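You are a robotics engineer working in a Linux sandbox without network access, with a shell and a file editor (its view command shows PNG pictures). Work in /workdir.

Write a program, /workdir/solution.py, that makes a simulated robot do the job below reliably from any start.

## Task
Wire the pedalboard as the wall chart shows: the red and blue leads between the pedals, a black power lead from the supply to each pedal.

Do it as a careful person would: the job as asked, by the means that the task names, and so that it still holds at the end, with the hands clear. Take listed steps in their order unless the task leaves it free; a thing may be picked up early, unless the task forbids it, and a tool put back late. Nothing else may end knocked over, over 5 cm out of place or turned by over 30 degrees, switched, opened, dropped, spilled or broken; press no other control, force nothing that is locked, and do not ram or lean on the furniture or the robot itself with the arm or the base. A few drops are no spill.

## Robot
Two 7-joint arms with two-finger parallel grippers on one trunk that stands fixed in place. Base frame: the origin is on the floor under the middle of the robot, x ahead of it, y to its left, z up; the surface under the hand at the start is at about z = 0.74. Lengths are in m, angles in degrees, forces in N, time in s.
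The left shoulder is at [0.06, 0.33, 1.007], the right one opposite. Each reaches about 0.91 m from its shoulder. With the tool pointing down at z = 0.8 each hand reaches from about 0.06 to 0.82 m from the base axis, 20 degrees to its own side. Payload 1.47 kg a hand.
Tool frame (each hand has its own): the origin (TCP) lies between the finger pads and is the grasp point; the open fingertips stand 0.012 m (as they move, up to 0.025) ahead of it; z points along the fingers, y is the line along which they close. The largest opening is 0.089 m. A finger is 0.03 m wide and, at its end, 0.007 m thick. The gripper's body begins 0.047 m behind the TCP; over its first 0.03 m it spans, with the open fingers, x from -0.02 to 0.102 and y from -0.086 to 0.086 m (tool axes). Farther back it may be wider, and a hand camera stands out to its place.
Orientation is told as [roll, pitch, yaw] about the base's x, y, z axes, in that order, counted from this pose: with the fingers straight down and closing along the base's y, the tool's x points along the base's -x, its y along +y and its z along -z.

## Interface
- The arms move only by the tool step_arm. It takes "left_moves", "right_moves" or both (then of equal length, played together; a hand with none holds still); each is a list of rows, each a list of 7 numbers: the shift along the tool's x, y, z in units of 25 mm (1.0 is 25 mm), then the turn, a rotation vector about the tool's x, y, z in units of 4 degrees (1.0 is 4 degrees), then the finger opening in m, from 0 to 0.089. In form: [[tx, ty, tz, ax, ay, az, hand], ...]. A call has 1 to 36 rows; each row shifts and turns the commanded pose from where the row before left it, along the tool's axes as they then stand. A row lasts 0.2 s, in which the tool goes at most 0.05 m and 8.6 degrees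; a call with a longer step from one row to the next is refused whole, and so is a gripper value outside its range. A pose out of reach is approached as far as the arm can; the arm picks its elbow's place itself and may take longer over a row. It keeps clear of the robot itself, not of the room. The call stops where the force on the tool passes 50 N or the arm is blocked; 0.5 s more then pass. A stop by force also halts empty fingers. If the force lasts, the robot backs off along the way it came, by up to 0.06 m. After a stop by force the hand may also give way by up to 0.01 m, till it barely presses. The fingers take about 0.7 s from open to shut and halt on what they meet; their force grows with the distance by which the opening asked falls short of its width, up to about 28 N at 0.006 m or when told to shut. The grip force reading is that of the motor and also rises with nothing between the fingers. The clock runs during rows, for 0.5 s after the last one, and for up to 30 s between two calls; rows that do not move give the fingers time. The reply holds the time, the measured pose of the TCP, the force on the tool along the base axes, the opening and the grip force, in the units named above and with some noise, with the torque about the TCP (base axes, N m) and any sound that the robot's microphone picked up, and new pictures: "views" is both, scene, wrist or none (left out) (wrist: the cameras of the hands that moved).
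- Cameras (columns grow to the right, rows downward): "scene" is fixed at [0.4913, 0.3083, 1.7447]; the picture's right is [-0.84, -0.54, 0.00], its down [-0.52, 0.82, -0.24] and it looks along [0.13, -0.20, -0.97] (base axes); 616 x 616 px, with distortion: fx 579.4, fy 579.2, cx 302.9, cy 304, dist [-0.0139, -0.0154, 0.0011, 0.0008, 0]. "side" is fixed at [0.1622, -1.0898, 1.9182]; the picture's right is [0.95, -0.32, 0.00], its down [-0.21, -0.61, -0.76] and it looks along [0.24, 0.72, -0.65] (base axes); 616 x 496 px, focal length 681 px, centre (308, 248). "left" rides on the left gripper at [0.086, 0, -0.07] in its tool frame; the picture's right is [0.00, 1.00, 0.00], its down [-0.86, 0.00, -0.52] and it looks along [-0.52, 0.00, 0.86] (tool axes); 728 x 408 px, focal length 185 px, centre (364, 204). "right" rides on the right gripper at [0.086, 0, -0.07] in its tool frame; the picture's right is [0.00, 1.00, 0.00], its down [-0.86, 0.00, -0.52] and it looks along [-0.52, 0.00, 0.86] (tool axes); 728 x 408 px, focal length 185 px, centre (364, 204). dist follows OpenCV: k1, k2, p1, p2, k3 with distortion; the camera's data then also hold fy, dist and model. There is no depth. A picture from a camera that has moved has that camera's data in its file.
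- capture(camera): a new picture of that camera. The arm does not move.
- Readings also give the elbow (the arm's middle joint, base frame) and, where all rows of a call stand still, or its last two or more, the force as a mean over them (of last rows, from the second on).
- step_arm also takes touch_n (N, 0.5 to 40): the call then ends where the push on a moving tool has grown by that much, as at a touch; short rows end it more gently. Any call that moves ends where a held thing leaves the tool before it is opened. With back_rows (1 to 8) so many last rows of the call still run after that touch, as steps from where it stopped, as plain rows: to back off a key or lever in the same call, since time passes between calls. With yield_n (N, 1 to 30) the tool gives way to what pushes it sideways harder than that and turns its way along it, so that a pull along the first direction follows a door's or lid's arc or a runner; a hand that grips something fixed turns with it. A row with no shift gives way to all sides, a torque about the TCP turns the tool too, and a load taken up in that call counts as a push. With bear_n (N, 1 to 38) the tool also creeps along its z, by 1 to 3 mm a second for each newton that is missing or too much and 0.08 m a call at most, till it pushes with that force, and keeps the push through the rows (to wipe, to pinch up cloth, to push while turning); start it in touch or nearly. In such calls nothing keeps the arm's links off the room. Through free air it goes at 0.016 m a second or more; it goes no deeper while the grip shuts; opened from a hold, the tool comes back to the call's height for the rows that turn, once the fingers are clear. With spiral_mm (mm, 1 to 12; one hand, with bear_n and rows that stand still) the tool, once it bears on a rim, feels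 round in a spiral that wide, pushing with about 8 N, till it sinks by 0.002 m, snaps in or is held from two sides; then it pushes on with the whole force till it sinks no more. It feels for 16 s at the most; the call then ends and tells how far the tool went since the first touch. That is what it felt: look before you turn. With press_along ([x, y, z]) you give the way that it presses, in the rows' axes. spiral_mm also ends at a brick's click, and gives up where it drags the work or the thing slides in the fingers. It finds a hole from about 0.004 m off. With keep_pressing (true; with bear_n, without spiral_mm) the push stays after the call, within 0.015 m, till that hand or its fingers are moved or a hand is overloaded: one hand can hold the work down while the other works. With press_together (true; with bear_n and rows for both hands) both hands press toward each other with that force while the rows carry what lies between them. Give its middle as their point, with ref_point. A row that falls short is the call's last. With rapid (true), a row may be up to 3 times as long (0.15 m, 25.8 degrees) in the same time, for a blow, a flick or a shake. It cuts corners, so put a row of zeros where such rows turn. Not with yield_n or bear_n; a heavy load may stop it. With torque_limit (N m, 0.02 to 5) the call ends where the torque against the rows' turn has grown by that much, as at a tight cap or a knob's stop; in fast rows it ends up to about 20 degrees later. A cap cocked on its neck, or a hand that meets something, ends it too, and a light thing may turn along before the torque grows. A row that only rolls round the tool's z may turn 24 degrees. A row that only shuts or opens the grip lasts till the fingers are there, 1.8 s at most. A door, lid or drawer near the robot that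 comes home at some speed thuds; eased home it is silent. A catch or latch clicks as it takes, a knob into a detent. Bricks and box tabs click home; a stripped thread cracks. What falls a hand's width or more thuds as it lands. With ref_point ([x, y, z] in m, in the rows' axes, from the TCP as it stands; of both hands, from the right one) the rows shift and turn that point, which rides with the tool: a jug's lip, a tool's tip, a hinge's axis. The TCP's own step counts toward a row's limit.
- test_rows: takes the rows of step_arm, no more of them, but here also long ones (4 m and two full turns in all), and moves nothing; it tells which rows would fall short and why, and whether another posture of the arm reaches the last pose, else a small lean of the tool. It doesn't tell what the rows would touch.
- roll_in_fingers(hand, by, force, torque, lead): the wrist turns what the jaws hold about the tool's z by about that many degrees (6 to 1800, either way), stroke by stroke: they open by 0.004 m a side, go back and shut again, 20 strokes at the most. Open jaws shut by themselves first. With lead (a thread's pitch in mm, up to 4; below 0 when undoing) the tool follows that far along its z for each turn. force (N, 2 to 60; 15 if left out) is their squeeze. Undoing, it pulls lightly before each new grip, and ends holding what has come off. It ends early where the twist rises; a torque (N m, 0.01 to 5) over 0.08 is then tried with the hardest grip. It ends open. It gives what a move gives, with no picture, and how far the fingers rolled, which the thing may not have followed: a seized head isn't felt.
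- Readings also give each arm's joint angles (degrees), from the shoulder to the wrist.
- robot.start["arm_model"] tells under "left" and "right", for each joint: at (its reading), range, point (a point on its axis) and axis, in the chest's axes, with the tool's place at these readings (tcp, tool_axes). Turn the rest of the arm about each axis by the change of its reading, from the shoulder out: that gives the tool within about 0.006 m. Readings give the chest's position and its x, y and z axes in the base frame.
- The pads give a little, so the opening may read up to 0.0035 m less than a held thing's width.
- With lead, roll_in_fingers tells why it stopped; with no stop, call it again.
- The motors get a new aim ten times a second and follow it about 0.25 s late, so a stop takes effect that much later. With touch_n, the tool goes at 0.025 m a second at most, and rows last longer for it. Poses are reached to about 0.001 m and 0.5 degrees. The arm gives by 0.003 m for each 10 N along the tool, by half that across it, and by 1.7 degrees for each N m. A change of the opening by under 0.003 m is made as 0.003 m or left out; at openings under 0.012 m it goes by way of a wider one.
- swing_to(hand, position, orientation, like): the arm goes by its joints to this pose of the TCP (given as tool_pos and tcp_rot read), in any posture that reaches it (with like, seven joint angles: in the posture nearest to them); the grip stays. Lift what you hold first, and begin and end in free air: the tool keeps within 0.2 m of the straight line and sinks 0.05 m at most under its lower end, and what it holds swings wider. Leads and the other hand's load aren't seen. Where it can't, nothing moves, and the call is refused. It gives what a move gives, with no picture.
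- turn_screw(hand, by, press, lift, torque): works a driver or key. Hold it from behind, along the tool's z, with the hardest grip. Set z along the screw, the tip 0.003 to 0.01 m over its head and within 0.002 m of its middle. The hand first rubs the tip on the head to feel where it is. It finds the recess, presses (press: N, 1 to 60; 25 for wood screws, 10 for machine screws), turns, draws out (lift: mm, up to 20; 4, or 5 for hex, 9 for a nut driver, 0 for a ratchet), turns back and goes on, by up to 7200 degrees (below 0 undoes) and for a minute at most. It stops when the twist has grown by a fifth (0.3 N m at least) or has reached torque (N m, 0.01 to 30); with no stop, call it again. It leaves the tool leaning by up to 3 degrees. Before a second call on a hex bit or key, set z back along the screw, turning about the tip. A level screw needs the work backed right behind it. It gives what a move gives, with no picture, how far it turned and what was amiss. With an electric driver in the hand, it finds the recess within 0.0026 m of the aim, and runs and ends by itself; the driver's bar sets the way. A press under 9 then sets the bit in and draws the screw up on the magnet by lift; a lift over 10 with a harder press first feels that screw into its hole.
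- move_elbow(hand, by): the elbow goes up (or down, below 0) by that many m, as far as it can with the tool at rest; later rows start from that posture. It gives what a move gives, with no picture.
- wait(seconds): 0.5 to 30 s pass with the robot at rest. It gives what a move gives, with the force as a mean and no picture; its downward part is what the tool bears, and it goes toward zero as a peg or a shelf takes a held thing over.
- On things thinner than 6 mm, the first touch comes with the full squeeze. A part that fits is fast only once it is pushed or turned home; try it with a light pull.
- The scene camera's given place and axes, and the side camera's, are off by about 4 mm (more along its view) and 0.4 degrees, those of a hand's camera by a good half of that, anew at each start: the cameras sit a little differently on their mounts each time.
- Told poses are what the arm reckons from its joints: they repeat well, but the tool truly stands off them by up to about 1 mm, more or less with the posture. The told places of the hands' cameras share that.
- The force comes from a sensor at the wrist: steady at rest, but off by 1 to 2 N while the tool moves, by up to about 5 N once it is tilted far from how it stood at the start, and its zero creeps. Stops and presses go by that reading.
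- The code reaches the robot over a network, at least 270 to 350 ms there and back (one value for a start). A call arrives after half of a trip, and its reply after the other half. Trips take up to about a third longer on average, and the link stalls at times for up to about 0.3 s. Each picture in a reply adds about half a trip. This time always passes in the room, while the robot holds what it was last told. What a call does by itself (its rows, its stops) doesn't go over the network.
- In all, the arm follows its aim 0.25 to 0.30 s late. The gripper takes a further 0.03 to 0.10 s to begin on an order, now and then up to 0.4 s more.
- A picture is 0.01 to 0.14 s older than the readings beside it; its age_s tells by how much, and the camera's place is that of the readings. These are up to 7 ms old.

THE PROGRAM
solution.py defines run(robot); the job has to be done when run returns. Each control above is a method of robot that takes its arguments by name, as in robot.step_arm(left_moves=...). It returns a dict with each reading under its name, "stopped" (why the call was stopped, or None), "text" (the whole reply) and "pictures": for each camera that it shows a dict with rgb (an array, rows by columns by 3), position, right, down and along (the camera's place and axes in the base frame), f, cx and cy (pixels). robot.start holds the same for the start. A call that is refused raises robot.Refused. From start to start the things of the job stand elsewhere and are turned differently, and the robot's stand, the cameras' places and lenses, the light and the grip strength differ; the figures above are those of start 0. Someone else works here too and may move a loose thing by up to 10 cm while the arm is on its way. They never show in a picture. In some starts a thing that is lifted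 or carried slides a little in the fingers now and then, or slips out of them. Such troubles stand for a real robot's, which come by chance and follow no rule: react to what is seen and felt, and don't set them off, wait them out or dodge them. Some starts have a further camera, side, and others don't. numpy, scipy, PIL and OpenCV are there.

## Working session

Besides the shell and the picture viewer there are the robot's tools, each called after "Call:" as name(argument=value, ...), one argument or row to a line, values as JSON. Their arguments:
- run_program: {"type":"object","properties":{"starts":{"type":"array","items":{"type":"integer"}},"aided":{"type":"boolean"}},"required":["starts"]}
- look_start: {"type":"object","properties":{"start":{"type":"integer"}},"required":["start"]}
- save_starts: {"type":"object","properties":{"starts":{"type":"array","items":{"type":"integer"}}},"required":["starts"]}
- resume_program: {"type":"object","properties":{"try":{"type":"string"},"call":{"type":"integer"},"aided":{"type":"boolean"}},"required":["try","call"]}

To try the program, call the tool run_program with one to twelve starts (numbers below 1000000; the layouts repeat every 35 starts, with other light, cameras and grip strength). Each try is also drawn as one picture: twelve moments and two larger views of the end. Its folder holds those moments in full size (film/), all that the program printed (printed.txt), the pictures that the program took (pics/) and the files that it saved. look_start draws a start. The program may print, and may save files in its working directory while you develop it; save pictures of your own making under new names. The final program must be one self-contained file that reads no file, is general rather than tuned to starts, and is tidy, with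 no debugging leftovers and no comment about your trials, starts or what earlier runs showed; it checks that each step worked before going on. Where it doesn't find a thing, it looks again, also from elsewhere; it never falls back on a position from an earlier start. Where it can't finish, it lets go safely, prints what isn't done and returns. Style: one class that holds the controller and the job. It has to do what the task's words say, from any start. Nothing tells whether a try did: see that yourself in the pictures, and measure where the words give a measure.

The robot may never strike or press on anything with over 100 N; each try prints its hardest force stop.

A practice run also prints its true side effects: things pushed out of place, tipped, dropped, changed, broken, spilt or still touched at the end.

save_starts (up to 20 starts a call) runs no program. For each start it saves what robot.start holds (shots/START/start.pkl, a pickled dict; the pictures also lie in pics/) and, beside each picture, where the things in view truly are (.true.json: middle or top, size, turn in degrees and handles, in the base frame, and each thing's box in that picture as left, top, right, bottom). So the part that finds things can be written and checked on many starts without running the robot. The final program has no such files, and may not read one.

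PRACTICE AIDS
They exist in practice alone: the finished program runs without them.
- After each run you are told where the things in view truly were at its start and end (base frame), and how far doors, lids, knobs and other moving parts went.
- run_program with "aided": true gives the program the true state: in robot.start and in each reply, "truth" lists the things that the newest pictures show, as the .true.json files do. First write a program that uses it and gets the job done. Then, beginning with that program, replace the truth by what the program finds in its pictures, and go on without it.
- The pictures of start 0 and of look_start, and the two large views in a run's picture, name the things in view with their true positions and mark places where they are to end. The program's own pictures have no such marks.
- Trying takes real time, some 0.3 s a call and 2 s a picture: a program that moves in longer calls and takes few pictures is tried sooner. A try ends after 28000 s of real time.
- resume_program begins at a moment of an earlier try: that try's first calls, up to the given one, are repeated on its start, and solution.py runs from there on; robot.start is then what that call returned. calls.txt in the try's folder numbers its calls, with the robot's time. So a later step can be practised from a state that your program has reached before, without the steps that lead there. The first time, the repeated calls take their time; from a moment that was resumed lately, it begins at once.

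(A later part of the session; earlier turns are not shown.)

View /workdir/view/a.png

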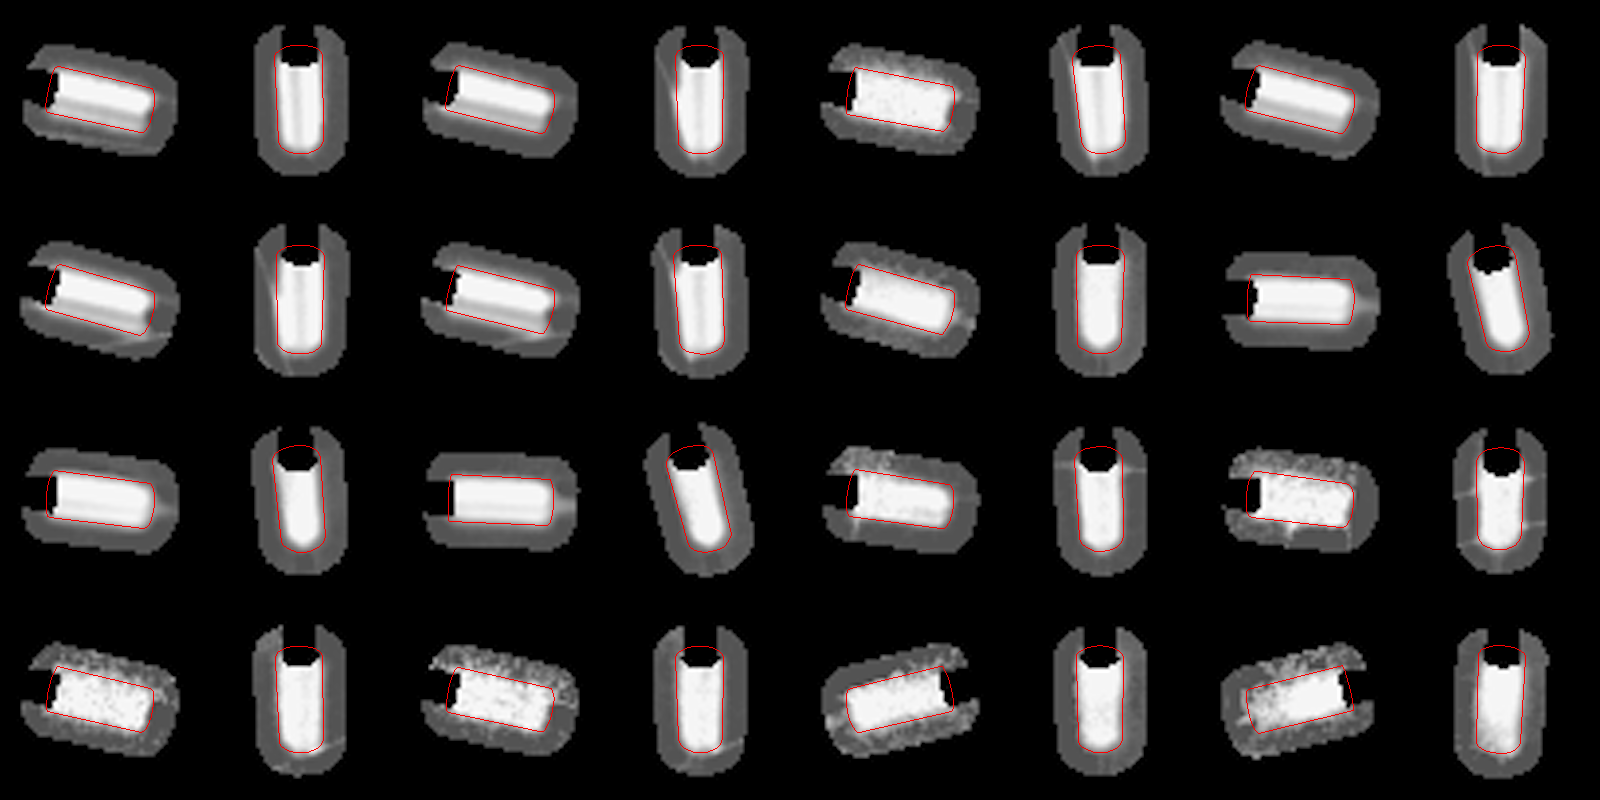

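```bash
cd /workdir && ls && cat mk.py && cat src/a_head.py src/a_init.py src/c_move.py src/dev1.py 2>/dev/null || ls src
```

```text
__pycache__
ba0.py
base.py
boards.pkl
boards2.pkl
cases12.pkl
coarse.py
fits8.pkl
job.py
kin.py
lg.py
mk.py
ov.py
pics
plugs.py
runs
shots
solution.py
src
start0
t1.py
t10.py
t11.py
t12.py
t13.py
t14.py
t2.py
t3.py
t4.py
t5.py
t6.py
t7.py
t8.py
t9.py
tools.py
tr.py
view
vis.py
import sys,glob
parts=['a_head','a_init','b_see','c_move','d_job']+sys.argv[2:]
import os
open(sys.argv[1],'w').write(''.join(open(f'/workdir/src/{p}.py').read() for p in parts if os.path.exists(f'/workdir/src/{p}.py')))
"""Wires the pedalboard: two patch leads between the pedals, a power lead to each pedal."""
import collections
import itertools
import math

import cv2
import numpy as np
from scipy.ndimage import map_coordinates
from scipy.optimize import least_squares
from scipy.spatial.transform import Rotation

# A pose is [x, y, z, roll, pitch, yaw] in m and degrees. A hand's own axes are x ahead (away
# from its camera), y left, z up; a plug's x points to its tip; the board's x points from the
# sockets to its back, with the origin on the table under its middle.
TABLE = 0.74
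TOOL = np.diag([-1.0, 1.0, -1.0])
SIDE = {"left": 1, "right": -1}
SHOULDER = np.array([0.06, 0.33])
FINGERTIP = 0.025
FINGER_FLANK = ((0.0, 0.007), (0.012, 0.01), (0.025, 0.013), (0.046, 0.018), (0.054, 0.025),
                (0.061, 0.032), (0.075, 0.04))   # height over the tip, thickness there
STIFFNESS = 2500.0
AJAR, WIDE = 0.024, 0.089

# The board: each unit's box, and a mix of red, green and blue in which the unit stands out.
FACE = -0.060
UNITS = {
    "tuner": (np.array([[FACE, 0.1280, 0.0242], [0.054, 0.2285, 0.062]]), (-0.3, 0.0, 1.0)),
    "compressor": (np.array([[FACE, 0.010, 0.0242], [0.054, 0.110, 0.062]]), (-1.0, 1.0, 0.0)),
    "overdrive": (np.array([[FACE, -0.1082, 0.0242], [0.054, -0.008, 0.062]]), (1.0, -1.3, 0.0)),
    "supply": (np.array([[FACE, -0.236, 0.0242], [0.054, -0.1285, 0.062]]), (-1.0, 0.0, 0.3)),
}
BOARD_SOLIDS = np.array([
    [[-0.061, -0.250, 0.0], [0.063, 0.247, 0.025]],    # base
    [[FACE, -0.237, 0.02], [0.055, 0.229, 0.063]],     # units
    [[-0.040, -0.108, 0.06], [0.050, 0.229, 0.078]],   # knobs and switches
])
SOCKET_HEIGHT = 0.042

# The wall chart, one lead a line in working order. A socket has its y on the board, the colour
# of its lead and the hand that plugs it.
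Socket = collections.namedtuple("Socket", "name y colour hand")
WIRING = (
    (Socket("compressor IN", 0.0931, "red", "left"), Socket("tuner OUT", 0.1453, "red", "left")),
    (Socket("overdrive IN", -0.025, "blue", "left"), Socket("compressor OUT", 0.0269, "blue", "left")),
    (Socket("supply 3", -0.2164, "black", "right"), Socket("tuner 9V", 0.1785, "black", "left")),
    (Socket("supply 2", -0.182, "black", "right"), Socket("compressor 9V", 0.06, "black", "left")),
    (Socket("supply 1", -0.1477, "black", "right"), Socket("overdrive 9V", -0.058, "black", "left")),
)

# Plugs: the body's radius and half length, the pin's length, the plugs' distance on a straight
# lead, and the colour mix.
PATCH = dict(radius=0.007, half=0.015, pin=0.030, span=0.196)
POWER = dict(radius=0.006, half=0.013, pin=0.009, span=0.511)
PLUGS = {
    "red": dict(PATCH, mix=(1.0, -1.5, 0.0)),
    "blue": dict(PATCH, mix=(-1.0, 0.0, 1.3)),
    "black": dict(POWER, mix=(-1.0, 0.0, 0.0)),
}
CABLE = 0.48
CELL = 0.0015


def axes_of(pose):
    return Rotation.from_euler("xyz", pose[3:], degrees=True).as_matrix()


def place(pose, points):
    """Points given in a pose's own axes, in the base frame."""
    return np.asarray(points) @ axes_of(pose).T + pose[:3]


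def local(pose, points):
    """Points of the base frame, in a pose's own axes."""
    return (np.asarray(points) - pose[:3]) @ axes_of(pose)


def wrap(angle, middle=0.0):
    return (angle - middle + 180.0) % 360.0 - 180.0 + middle


def unit(vectors):
    return vectors / np.maximum(np.linalg.norm(vectors, axis=-1, keepdims=True), 1e-12)


def grid(*values):
    return np.array(list(itertools.product(*values)), float)


def sample(image, pixels):
    return map_coordinates(image, [pixels[..., 1], pixels[..., 0]], order=1)


def warp(image, pixels):
    pixels = pixels.astype(np.float32)
    return cv2.remap(image, pixels[..., 0], pixels[..., 1], cv2.INTER_LINEAR)


def ramp(values, low, high):
    return np.clip((values - low) / (high - low), 0.0, 1.0)




def shifted(pose, ahead=0.0, left=0.0, up=0.0):
    """The pose moved along its own axes."""
    return np.r_[place(pose, [ahead, left, up]), pose[3:]]


class Setback(Exception):
    """A step did not work; the job goes on from a new look at the table."""


class PedalboardJob:
    def __init__(self, robot):
        self.robot = robot
        self.now = robot.start
        self.opening = dict.fromkeys(SIDE, WIDE)
        self.mounts = {hand: np.zeros(6) for hand in SIDE}
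        self.board = None
        self.seated = set()
        self.other_end = None    # where the second plug of the black lead in work lay
        self.grasp = None        # the hand's place in the axes of the plug that it holds
        self.way_back = []       # the poses that this plug has been carried through
        self.setbacks = 0        # since the last plug went home

    # ------------------------------------------------------------------ moving

    def pose(self, hand):
        """The hand's pose, its yaw counted on with the last joint so that turns stay in range."""
        pose = np.r_[self.now[hand + "_tool_pos"], self.now[hand + "_tcp_rot"]]
        pose[5] = wrap(pose[5], SIDE[hand] * (self.now[hand + "_joint angles"][6] + 175))
        return pose

    def force(self, hand):
        return np.array(self.now[hand + "_wrist_force"], float)

    def rows(self, hand, waypoints, step, turn):
        rows, here = [], self.pose(hand)
        for goal in waypoints:
            way = goal - here
            count = math.ceil(max(np.linalg.norm(way[:3]) / step, np.linalg.norm(way[3:]) / turn, 1))
            for there in np.linspace(here, goal, count + 1)[1:]:
                axes = axes_of(here) @ TOOL
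                spin = Rotation.from_matrix(axes.T @ axes_of(there) @ TOOL).as_rotvec()
                row = [*((there - here)[:3] @ axes / 0.025), *(np.degrees(spin) / 4), self.opening[hand]]
                rows.append([float(value) for value in row])
                here = there
        return rows

    def move(self, paths, step=0.04, turn=7.5, free=True, **options):
        """Takes each hand through its waypoints. A free move has to arrive."""
        moves = {hand: self.rows(hand, path, step, turn) for hand, path in paths.items()}
        count = max(map(len, moves.values()))
        for hand, rows in moves.items():
            rows += [[0.0] * 6 + [self.opening[hand]]] * (count - len(rows))
        views = options.pop("views", "none")
        for first in range(0, count, 36):
            self.now = self.robot.step_arm(
                **{hand + "_moves": rows[first:first + 36] for hand, rows in moves.items()},
                views=views if first + 36 >= count else "none", **options)
            if self.now["stopped"]:
                break
        for hand, path in paths.items():
            short = path[-1] - self.pose(hand)
            if free and (self.now["stopped"] or np.linalg.norm(short[:3]) > 0.006
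                         or np.linalg.norm(short[3:]) > 4):
                raise Setback(f"the {hand} hand did not arrive ({self.now['stopped']})")

    def grip(self, hand, opening, rows=1):
        self.opening[hand] = opening
        self.now = self.robot.step_arm(**{hand + "_moves": [[0.0] * 6 + [opening]] * rows})
        return self.now[hand + "_grip_width"]

    def look(self, paths):
        self.move(paths, views="wrist")
        return self.views_of(self.now)

    def before_board(self, distance, y, height, pitch=0.0, yaw=0.0):
        """A pose that far in front of the sockets, at that y on the board and height over the table."""
        return np.r_[place(self.board, [FACE - distance, y, height]), 0, pitch, yaw]

    def swing_left_arm(self, pose, elbow_y):
        """Brings the left hand to a pose with its elbow at that y, in from the wall."""
        model = self.robot.start["arm_model"]["left"]
        chest, axes = np.array(self.robot.start["chest position"]), unit(np.array(model["axis"]))
        resting = axes_of(np.r_[0, 0, 0, self.robot.start["left_tcp_rot"]])
        usual = np.array([40, 25, -40, 100, 20, 70, pose[5] - 180])

        def misses(angles):
            turn, shift, joints = np.eye(3), chest, []
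            for axis, point, change in zip(axes, np.array(model["point"]), angles - model["at"]):
                joints.append(turn @ point + shift)
                step = Rotation.from_rotvec(axis * np.radians(change)).as_matrix()
                turn, shift = turn @ step, shift + turn @ (point - step @ point)
            twist = Rotation.from_matrix(turn @ resting @ axes_of(pose).T).as_rotvec()
            return np.r_[1000 * (turn @ model["tcp"] + shift - pose[:3]), 200 * twist,
                         300 * (joints[3][1] - elbow_y), 0.01 * (angles - usual)]

        posture = least_squares(misses, usual, bounds=(np.array(model["range"]) + [4, -4]).T).x
        self.swing("left", pose, posture.tolist())

    def swing(self, hand, pose, like):
        self.now = self.robot.swing_to(hand=hand, position=pose[:3].tolist(),
                                       orientation=wrap(pose[3:]).tolist(), like=like)
        if self.now["stopped"]:
            raise Setback(f"the {hand} arm was stopped ({self.now['stopped']})")

    def note(self, *what):
        def short(v):
            if isinstance(v, np.ndarray) and len(v) == 6:
                return "[" + " ".join("%.1f" % x for x in v * [1e3, 1e3, 1e3, 1, 1, 1]) + "]"
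            return "%.4f" % v if isinstance(v, float) else str(v)
        with open("notes.txt", "a") as f:
            f.write("%d t=%.0f " % (self.robot.count, self.now["time_s"]) + " ".join(map(short, what)) + "\n")


class Logged:
    def __init__(self, robot):
        self.inner, self.start, self.Refused, self.count = robot, robot.start, robot.Refused, 0
        self.write("start", {}, robot.start)

    def write(self, name, args, reply):
        import json
        entry = {k: v for k, v in reply.items() if k != "pictures"}
        entry.update(call=name, n=self.count, args=args, pics=list(reply.get("pictures", {})))
        with open("log.jsonl", "a") as f:
            f.write(json.dumps(entry, default=lambda v: np.asarray(v).tolist()) + "\n")

    def __getattr__(self, name):
        def call(**args):
            reply = getattr(self.inner, name)(**args)
            self.count += 1
            self.write(name, args, reply)
            return reply
        return call


def run(robot):
    PedalboardJob(Logged(robot)).work()
```

```bash
cd /workdir && cat src/b_see*
```

```text
    # ------------------------------------------------------------------ pictures

    def views_of(self, reply):
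        """The reply's pictures, each with a mask of what the camera's own hand leaves free."""
        views = []
        for name, picture in reply["pictures"].items():
            free = np.ones(picture["rgb"].shape[:2], np.float32)
            if name in SIDE:
                gap = 810 * reply[name + "_grip_width"]
                hand = np.array([(0, 204), (0, 131), (1.1 * gap - 5, 131), (0.9 * gap - 5, 66),
                                 (gap - 5, 16), (gap + 20, 16), (gap + 62, 81),
                                 (0.6 * gap + 175, 141), (270, 204)])
                for side in (1, -1):
                    corners = hand * [side, 1] + [picture["cx"], picture["cy"]]
                    cv2.fillPoly(free, [corners.astype(np.int32)], 0)
            views.append(dict(
                name=name, rgb=picture["rgb"].astype(np.float32), free=free, mixes={},
                eye=np.array(picture["position"], float), f=picture["f"],
                axes=np.array([picture["right"], picture["down"], picture["along"]], float),
                centre=np.array([picture["cx"], picture["cy"]]) - 0.5))
        return views

    def project(self, view, points, mount=None):
        """Pixels of points, with the camera's mounting error; far off for points behind it."""
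        mount = self.mounts.get(view["name"], np.zeros(6)) if mount is None else mount
        axes = Rotation.from_rotvec(mount[3:]).as_matrix() @ view["axes"]
        ray = (points - view["eye"] - mount[:3] @ view["axes"]) @ axes.T
        return ray[..., :2] / np.maximum(ray[..., 2:], 1e-3) * view["f"] + view["centre"]

    def measure_edges(self, view, pose, outline, reach):
        """Finds a model's outline in a picture, within reach (m) of where the pose puts it.

        Gives the points in view, the edge's pixel and normal at each, and a weight."""
        found = [(np.zeros((0, 3)), np.zeros((0, 2)), np.zeros((0, 2)), np.zeros(0))]
        for mix, points, along, outward in outline(local(pose, view["eye"])):
            depth = (place(pose, points) - view["eye"]) @ view["axes"][2]
            if not (depth > 0.04).any():
                continue
            if mix not in view["mixes"]:
                view["mixes"][mix] = cv2.GaussianBlur(view["rgb"] @ np.float32(mix), (0, 0), 0.7)
            pixels, ahead, outside = (self.project(view, place(pose, points + 0.001 * step))
                                      for step in (0, along, outward))
            tangent = unit(ahead - pixels)
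            normal = tangent[:, ::-1] * [1, -1]
            normal *= np.sign(((outside - pixels) * normal).sum(1, keepdims=True))
            span = max(2.5, reach * view["f"] / np.median(depth[depth > 0.04]))
            steps = np.arange(-span - 1, span + 1.01, 0.5)
            lines = pixels[:, None] + steps[:, None] * normal[:, None]
            profile = sum(sample(view["mixes"][mix], lines + k * tangent[:, None])
                          for k in (-1.2, 0, 1.2)) / 3
            fall, steps = profile[:, :-4] - profile[:, 4:], steps[2:-2]
            best = np.argmax(fall * np.exp(-0.5 * (steps / span) ** 2), 1).clip(1, len(steps) - 2)
            before, peak, after = (fall[np.arange(len(best)), best + k] for k in (-1, 0, 1))
            shift = steps[best] + 0.25 * (before - after) / np.minimum(
                before - 2 * peak + after, -1e-6)
            is_edge = (peak >= before) & (peak >= after) & (peak > 4)
            weight = is_edge * peak / (abs(peak) + 12)
            seen = (depth > 0.04) & (sample(view["free"], lines).min(1) > 0.99)
            edge = pixels + (is_edge * shift)[:, None] * normal
            found.append((points[seen], edge[seen], normal[seen], weight[seen]))
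        return [np.concatenate(part) for part in zip(*found)]

    def align(self, views, pose, outline, spread, reaches, calibrate=False):
        """Fits a model's pose to its edges; spread is how far each coordinate may be off.

        With calibrate, the hand cameras' mounting errors are fitted too. Gives the pose, the
        number of outline points that agree, and their share of those in view."""
        hands = list(SIDE) if calibrate else []
        scale = np.r_[spread, np.tile([0.0025, 0.0025, 0.003, 0.004, 0.004, 0.004], len(hands))]
        start = np.r_[pose, np.zeros(6 * len(hands))]

        def unpack(state):
            values = start + scale * state
            return values[:6], dict(zip(hands, values[6:].reshape(-1, 6)))

        def misses(state):
            fitted, mounts = unpack(state)
            return np.concatenate([
                ((self.project(view, place(fitted, points), mounts.get(view["name"])) - edge)
                 * normal).sum(1) for view, (points, edge, normal, _) in zip(views, edges)])

        state = np.zeros(len(scale))
        for reach in reaches:
            fitted, mounts = unpack(state)
            self.mounts.update(mounts)
            edges = [self.measure_edges(view, fitted, outline, reach) for view in views]
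            weight, miss = np.concatenate([e[3] for e in edges]), misses(state)
            slope = np.stack([(misses(state + 1e-4 * step) - miss) / 1e-4
                              for step in np.eye(len(state))], 1)
            change = np.zeros(len(state))
            for _ in range(8):
                trust = weight / (1 + ((miss + slope @ change) / max(0.5, 150 * reach)) ** 2)
                change = -np.linalg.solve(slope.T @ (trust[:, None] * slope) + np.eye(len(state)),
                                          slope.T @ (trust * miss) + state)
            state += change
        fitted, mounts = unpack(state)
        self.mounts.update(mounts)
        agree = int(((abs(misses(state)) < 0.9) & (weight > 0)).sum())
        return fitted, agree, agree / max(len(weight), 1)

    # ------------------------------------------------------------------ seeing the board

    @staticmethod
    def board_outline(eye, names=tuple(UNITS)):
        """Points on the units' silhouettes as seen from eye, with directions along and out."""
        outline = []
        for name in names:
            box, mix = UNITS[name]
            facing = np.array([eye < box[0], eye > box[1]])
            points, along = [], []
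            for a, i, j in itertools.product(range(3), (0, 1), (0, 1)):
                b, c = (a + 1) % 3, (a + 2) % 3
                if facing[i, b] != facing[j, c]:
                    count = int((box[1, a] - box[0, a]) / 0.007)
                    edge = np.linspace(box[0], box[1], count + 2)[1:-1]
                    edge[:, b], edge[:, c] = box[i, b], box[j, c]
                    points += list(edge)
                    along += [np.eye(3)[a]] * count
            points, along = np.array(points), np.array(along)
            shown = np.ones(len(points), bool)
            for other in set(UNITS) - {name}:
                cuts = (UNITS[other][0][:, None] + [[[-0.002]], [[0.002]]] - points) / (eye - points)
                enter, leave = cuts.min(0).max(1), cuts.max(0).min(1)
                shown &= (enter > leave) | (leave < 0)
            outward = unit(np.cross(along, points - eye))
            outward *= np.sign(((points - box.mean(0)) * outward).sum(1, keepdims=True))
            outline.append((mix, points[shown], along[shown], outward[shown]))
        return outline

    def search_board(self, views):
        """The board's rough pose, from the green and the orange pedal side by side."""
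        hues = []
        for view in views:
            logs = np.log(cv2.GaussianBlur(view["rgb"], (0, 0), 1.0) + 6)
            redness = logs[..., 0] - logs[..., 1]
            for name, hue in (("compressor", ramp(-redness, 0.15, 0.4)),
                              ("overdrive", ramp(redness, 0.5, 0.8))):
                hues.append((view, name, cv2.GaussianBlur((hue - 0.3) * view["free"], (0, 0), 1.0)))
        pose = np.array([0.65, 0.1, TABLE, 0, 0, 0])
        for fine, spans, steps in ((False, (0.3, 0.39, 42), (0.015, 0.015, 6)),
                                   (True, (0.045, 0.021, 21), (0.003, 0.003, 1.2))):
            xs, ys, yaws = (middle + np.arange(-span, span + 1e-6, step)
                            for middle, span, step in zip(pose[[0, 1, 5]], spans, steps))
            places = grid(xs, ys, [TABLE])
            score = np.zeros((len(yaws), len(places)))
            for view, name, hue in hues:
                if fine:
                    _, rim, _, outward = self.board_outline(local(pose, view["eye"]), [name])[0]
                    points = np.r_[(rim - 0.004 * outward)[::2], (rim + 0.004 * outward)[::2]]
                    signs = np.repeat([1, -1], len(points) // 2)
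                else:
                    low, high = UNITS[name][0]
                    points = low + grid((0.03, 0.25, 0.5, 0.9), (0.1, 0.5, 0.9), [1]) * (high - low)
                    signs = np.ones(len(points))
                for row, yaw in zip(score, yaws):
                    turned = place(np.array([0, 0, 0, 0, 0, yaw]), points)
                    row += warp(hue, self.project(view, places[:, None] + turned)) @ signs
            turn, spot = np.unravel_index(score.argmax(), score.shape)
            pose = np.r_[places[spot], 0, 0, yaws[turn]]
        return pose

    def fit_board(self, views, calibrate=False):
        """Updates the board's pose from these views; tells whether the board was found."""
        for search in (False, True):
            guess = self.search_board(views) if search else self.board
            pose, agree, share = self.align(
                views, guess, self.board_outline, (0.05, 0.05, 0, 0, 0, 10),
                (0.008, 0.005, 0.004, 0.003, 0.002, 0.002), calibrate)
            self.fit_quality = agree, share
            if agree >= 20 and share >= 0.3:
                self.board = pose
                return True
        return False

    # ------------------------------------------------------------------ seeing plugs

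    def table_maps(self, views, low, high):
        """How red, blue and black each cell of the table between two corners looks."""
        xs, ys = np.arange(low[0], high[0], CELL), np.arange(low[1], high[1], CELL)
        cells = np.stack(np.meshgrid(xs, ys, [TABLE + 0.006], indexing="ij"), -1)[:, :, 0]
        disc = cv2.getStructuringElement(cv2.MORPH_ELLIPSE, (19, 19))
        sums, total = np.zeros((3, len(xs), len(ys))), 0.0
        for view in views:
            free = view["free"].copy()
            for near, far in self.solids():
                corners = place(self.board, grid((near[0], far[0]), np.linspace(near[1], far[1], 12),
                                                 (near[2], far[2])))
                corners = corners[(corners - view["eye"]) @ view["axes"][2] > 0.015]
                if len(corners) > 2:
                    hull = cv2.convexHull(self.project(view, corners).astype(np.int32))
                    cv2.fillConvexPoly(free, hull, 0)
            pixels = self.project(view, cells)
            weight = (warp(free, pixels) > 0.99) * ramp(unit(view["eye"] - cells)[..., 2], 0.35, 0.9) ** 2
            if weight.max() < 0.1:
                continue
            top = warp(cv2.GaussianBlur(view["rgb"], (0, 0), 0.5), pixels) + 2
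            tints = top[weight > 0.5 * weight.max()]
            r, g, b = np.moveaxis(top / np.median(tints / tints[:, 1:2], 0), -1, 0)
            light = cv2.morphologyEx(cv2.GaussianBlur(g, (0, 0), 1.0), cv2.MORPH_CLOSE, disc)
            yellow = cv2.GaussianBlur(ramp((g - b) / (g + 0.1 * light), 0.3, 0.45), (0, 0), 2.0)
            cloth = cv2.morphologyEx(np.float32(yellow > 0.6), cv2.MORPH_CLOSE, disc)
            red, blue = ramp((r - g) / light, 0.15, 0.7), ramp((b - r) / light, 0.3, 0.8)
            black = ramp(1 - r / light, 0.2, 0.75) * (1 - blue)
            sums += weight * np.array([red, blue, black]) * (1 - cv2.dilate(cloth, np.ones((7, 7))))
            total += weight
        maps = np.float32(sums / np.maximum(total, 0.02))
        return dict(zip(PLUGS, maps), corner=np.array(low[:2]))

    def solids(self):
        """Boxes, in the board's axes, round the board and the plugs that sit in it."""
        boxes = list(BOARD_SOLIDS)
        for socket in self.seated:
            plug = PLUGS[socket.colour]
            size = np.array([plug["half"] + 0.005, plug["radius"], plug["radius"]])
            middle = np.array([FACE - size[0], socket.y, SOCKET_HEIGHT])
            boxes.append([middle - size, middle + size])
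        return np.array(boxes)

    @staticmethod
    def read_map(maps, colour, points):
        return warp(maps[colour], ((points[..., :2] - maps["corner"]) / CELL)[..., ::-1])

    def find_plugs(self, maps, colour):
        """Poses of the plugs of one colour that lie on the table, each with a score, best first."""
        radius, half = PLUGS[colour]["radius"], PLUGS[colour]["half"]
        solid = cv2.GaussianBlur(maps[colour], (0, 0), 0.003 / CELL)
        spots = np.argwhere(solid > 0.5)[:20000] * CELL + maps["corner"]
        if not len(spots):
            return []
        spots = np.c_[spots, np.full(len(spots), TABLE + radius)]
        body, wide = np.linspace(0.002 - half, half - 0.002, 6), radius + 0.0045
        parts = ((1.0, grid(body, (0.002 - radius, radius - 0.002), [0])),
                 (-0.6, grid(body, (-wide, wide), [0])),
                 (-0.4, grid((half + 0.004, half + 0.007), (-0.0045, 0.0045), [0])),
                 (-0.25, grid((-half - 0.012, -half - 0.02), (-0.0065, 0.0065), [0])))
        across = np.arange(-0.006, 0.0061, CELL)
        tail = grid(-half - np.array([0.012, 0.019, 0.026, 0.033]), across, [0])
        headings = np.arange(0, 360, 6.0)
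        scores = np.zeros((len(headings), len(spots)))
        for score, heading in zip(scores, headings):
            def read(points):
                turned = place(np.array([0, 0, 0, 0, 0, heading]), points)
                return self.read_map(maps, colour, spots[:, None] + turned)

            def cable(points):
                return read(points).reshape(len(spots), -1, len(across)).max(2).mean(1)

            score += sum(share * read(points).mean(1) for share, points in parts)
            score += 0.6 * np.minimum(cable(tail) - 0.7, 0) - 0.2 * cable(tail * [-1, 1, 1])
        best, plugs = scores.max(0), []
        while best.max() > 0.2 and len(plugs) < 10:
            spot = best.argmax()
            plugs.append((np.r_[spots[spot], 0, 0, headings[scores[:, spot].argmax()]], best[spot]))
            apart = local(plugs[-1][0], spots)
            best[np.hypot(apart[:, 0] / (2.2 * half), apart[:, 1] / (1.6 * radius)) < 1] = 0
        return plugs

    def trace(self, maps, plug):
        """Follows a black cable from its plug for one lead's length, straight on at crossings.

        Gives the point reached and the share of the way along which a cable was seen."""
        stride, bends = 0.005, grid(np.arange(-24, 25, 3), np.arange(-15, 16, 1.5))
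        angles = np.radians(bends[:, :1] + bends[:, 1:] * np.arange(7))
        arcs = stride * np.cumsum(np.exp(1j * angles), 1)
        effort = 0.0004 * bends[:, 0] ** 2 + 0.003 * bends[:, 1] ** 2
        heading = -np.exp(1j * np.radians(plug[5]))
        here, seen = complex(*plug[:2]) + 0.02 * heading, []
        for _ in range(round((CABLE + 0.01) / stride)):
            ahead = here + heading * arcs
            dark = ramp(self.read_map(maps, "black", np.stack([ahead.real, ahead.imag], -1)), 0.1, 0.6)
            best = np.argmax(dark.mean(1) - effort)
            here, heading = ahead[best, 0], heading * arcs[best, 0] / stride
            seen.append(dark[best, 0] > 0.4)
        return np.array([here.real, here.imag]), np.mean(seen)

    def fit_plug(self, views, pose, colour, spread):
        """Fits the plug's body, a cylinder, to its edges."""
        radius, half, mix = (PLUGS[colour][key] for key in ("radius", "half", "mix"))

        def outline(eye):
            axis, toward = np.array([1.0, 0, 0]), unit(eye * [0, 1, 1])
            side = np.cross(axis, toward)
            probes = [(x * axis + sign * radius * side, axis, sign * side)
                      for x in np.linspace(0.003 - half, half - 0.003, 10) for sign in (1, -1)]
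            for end in (1,) if colour == "black" else (1, -1):
                rim = -toward if end * eye[0] > half else toward
                for turn in np.radians((45, 55, 65, 115, 125, 135)):
                    spoke = math.cos(turn) * side + math.sin(turn) * rim
                    probes.append((end * half * axis + radius * spoke, np.cross(axis, spoke), end * axis))
            return [(mix, *map(np.array, zip(*probes)))]

        return self.align(views, pose, outline, spread, (0.004, 0.003, 0.002, 0.002))
```

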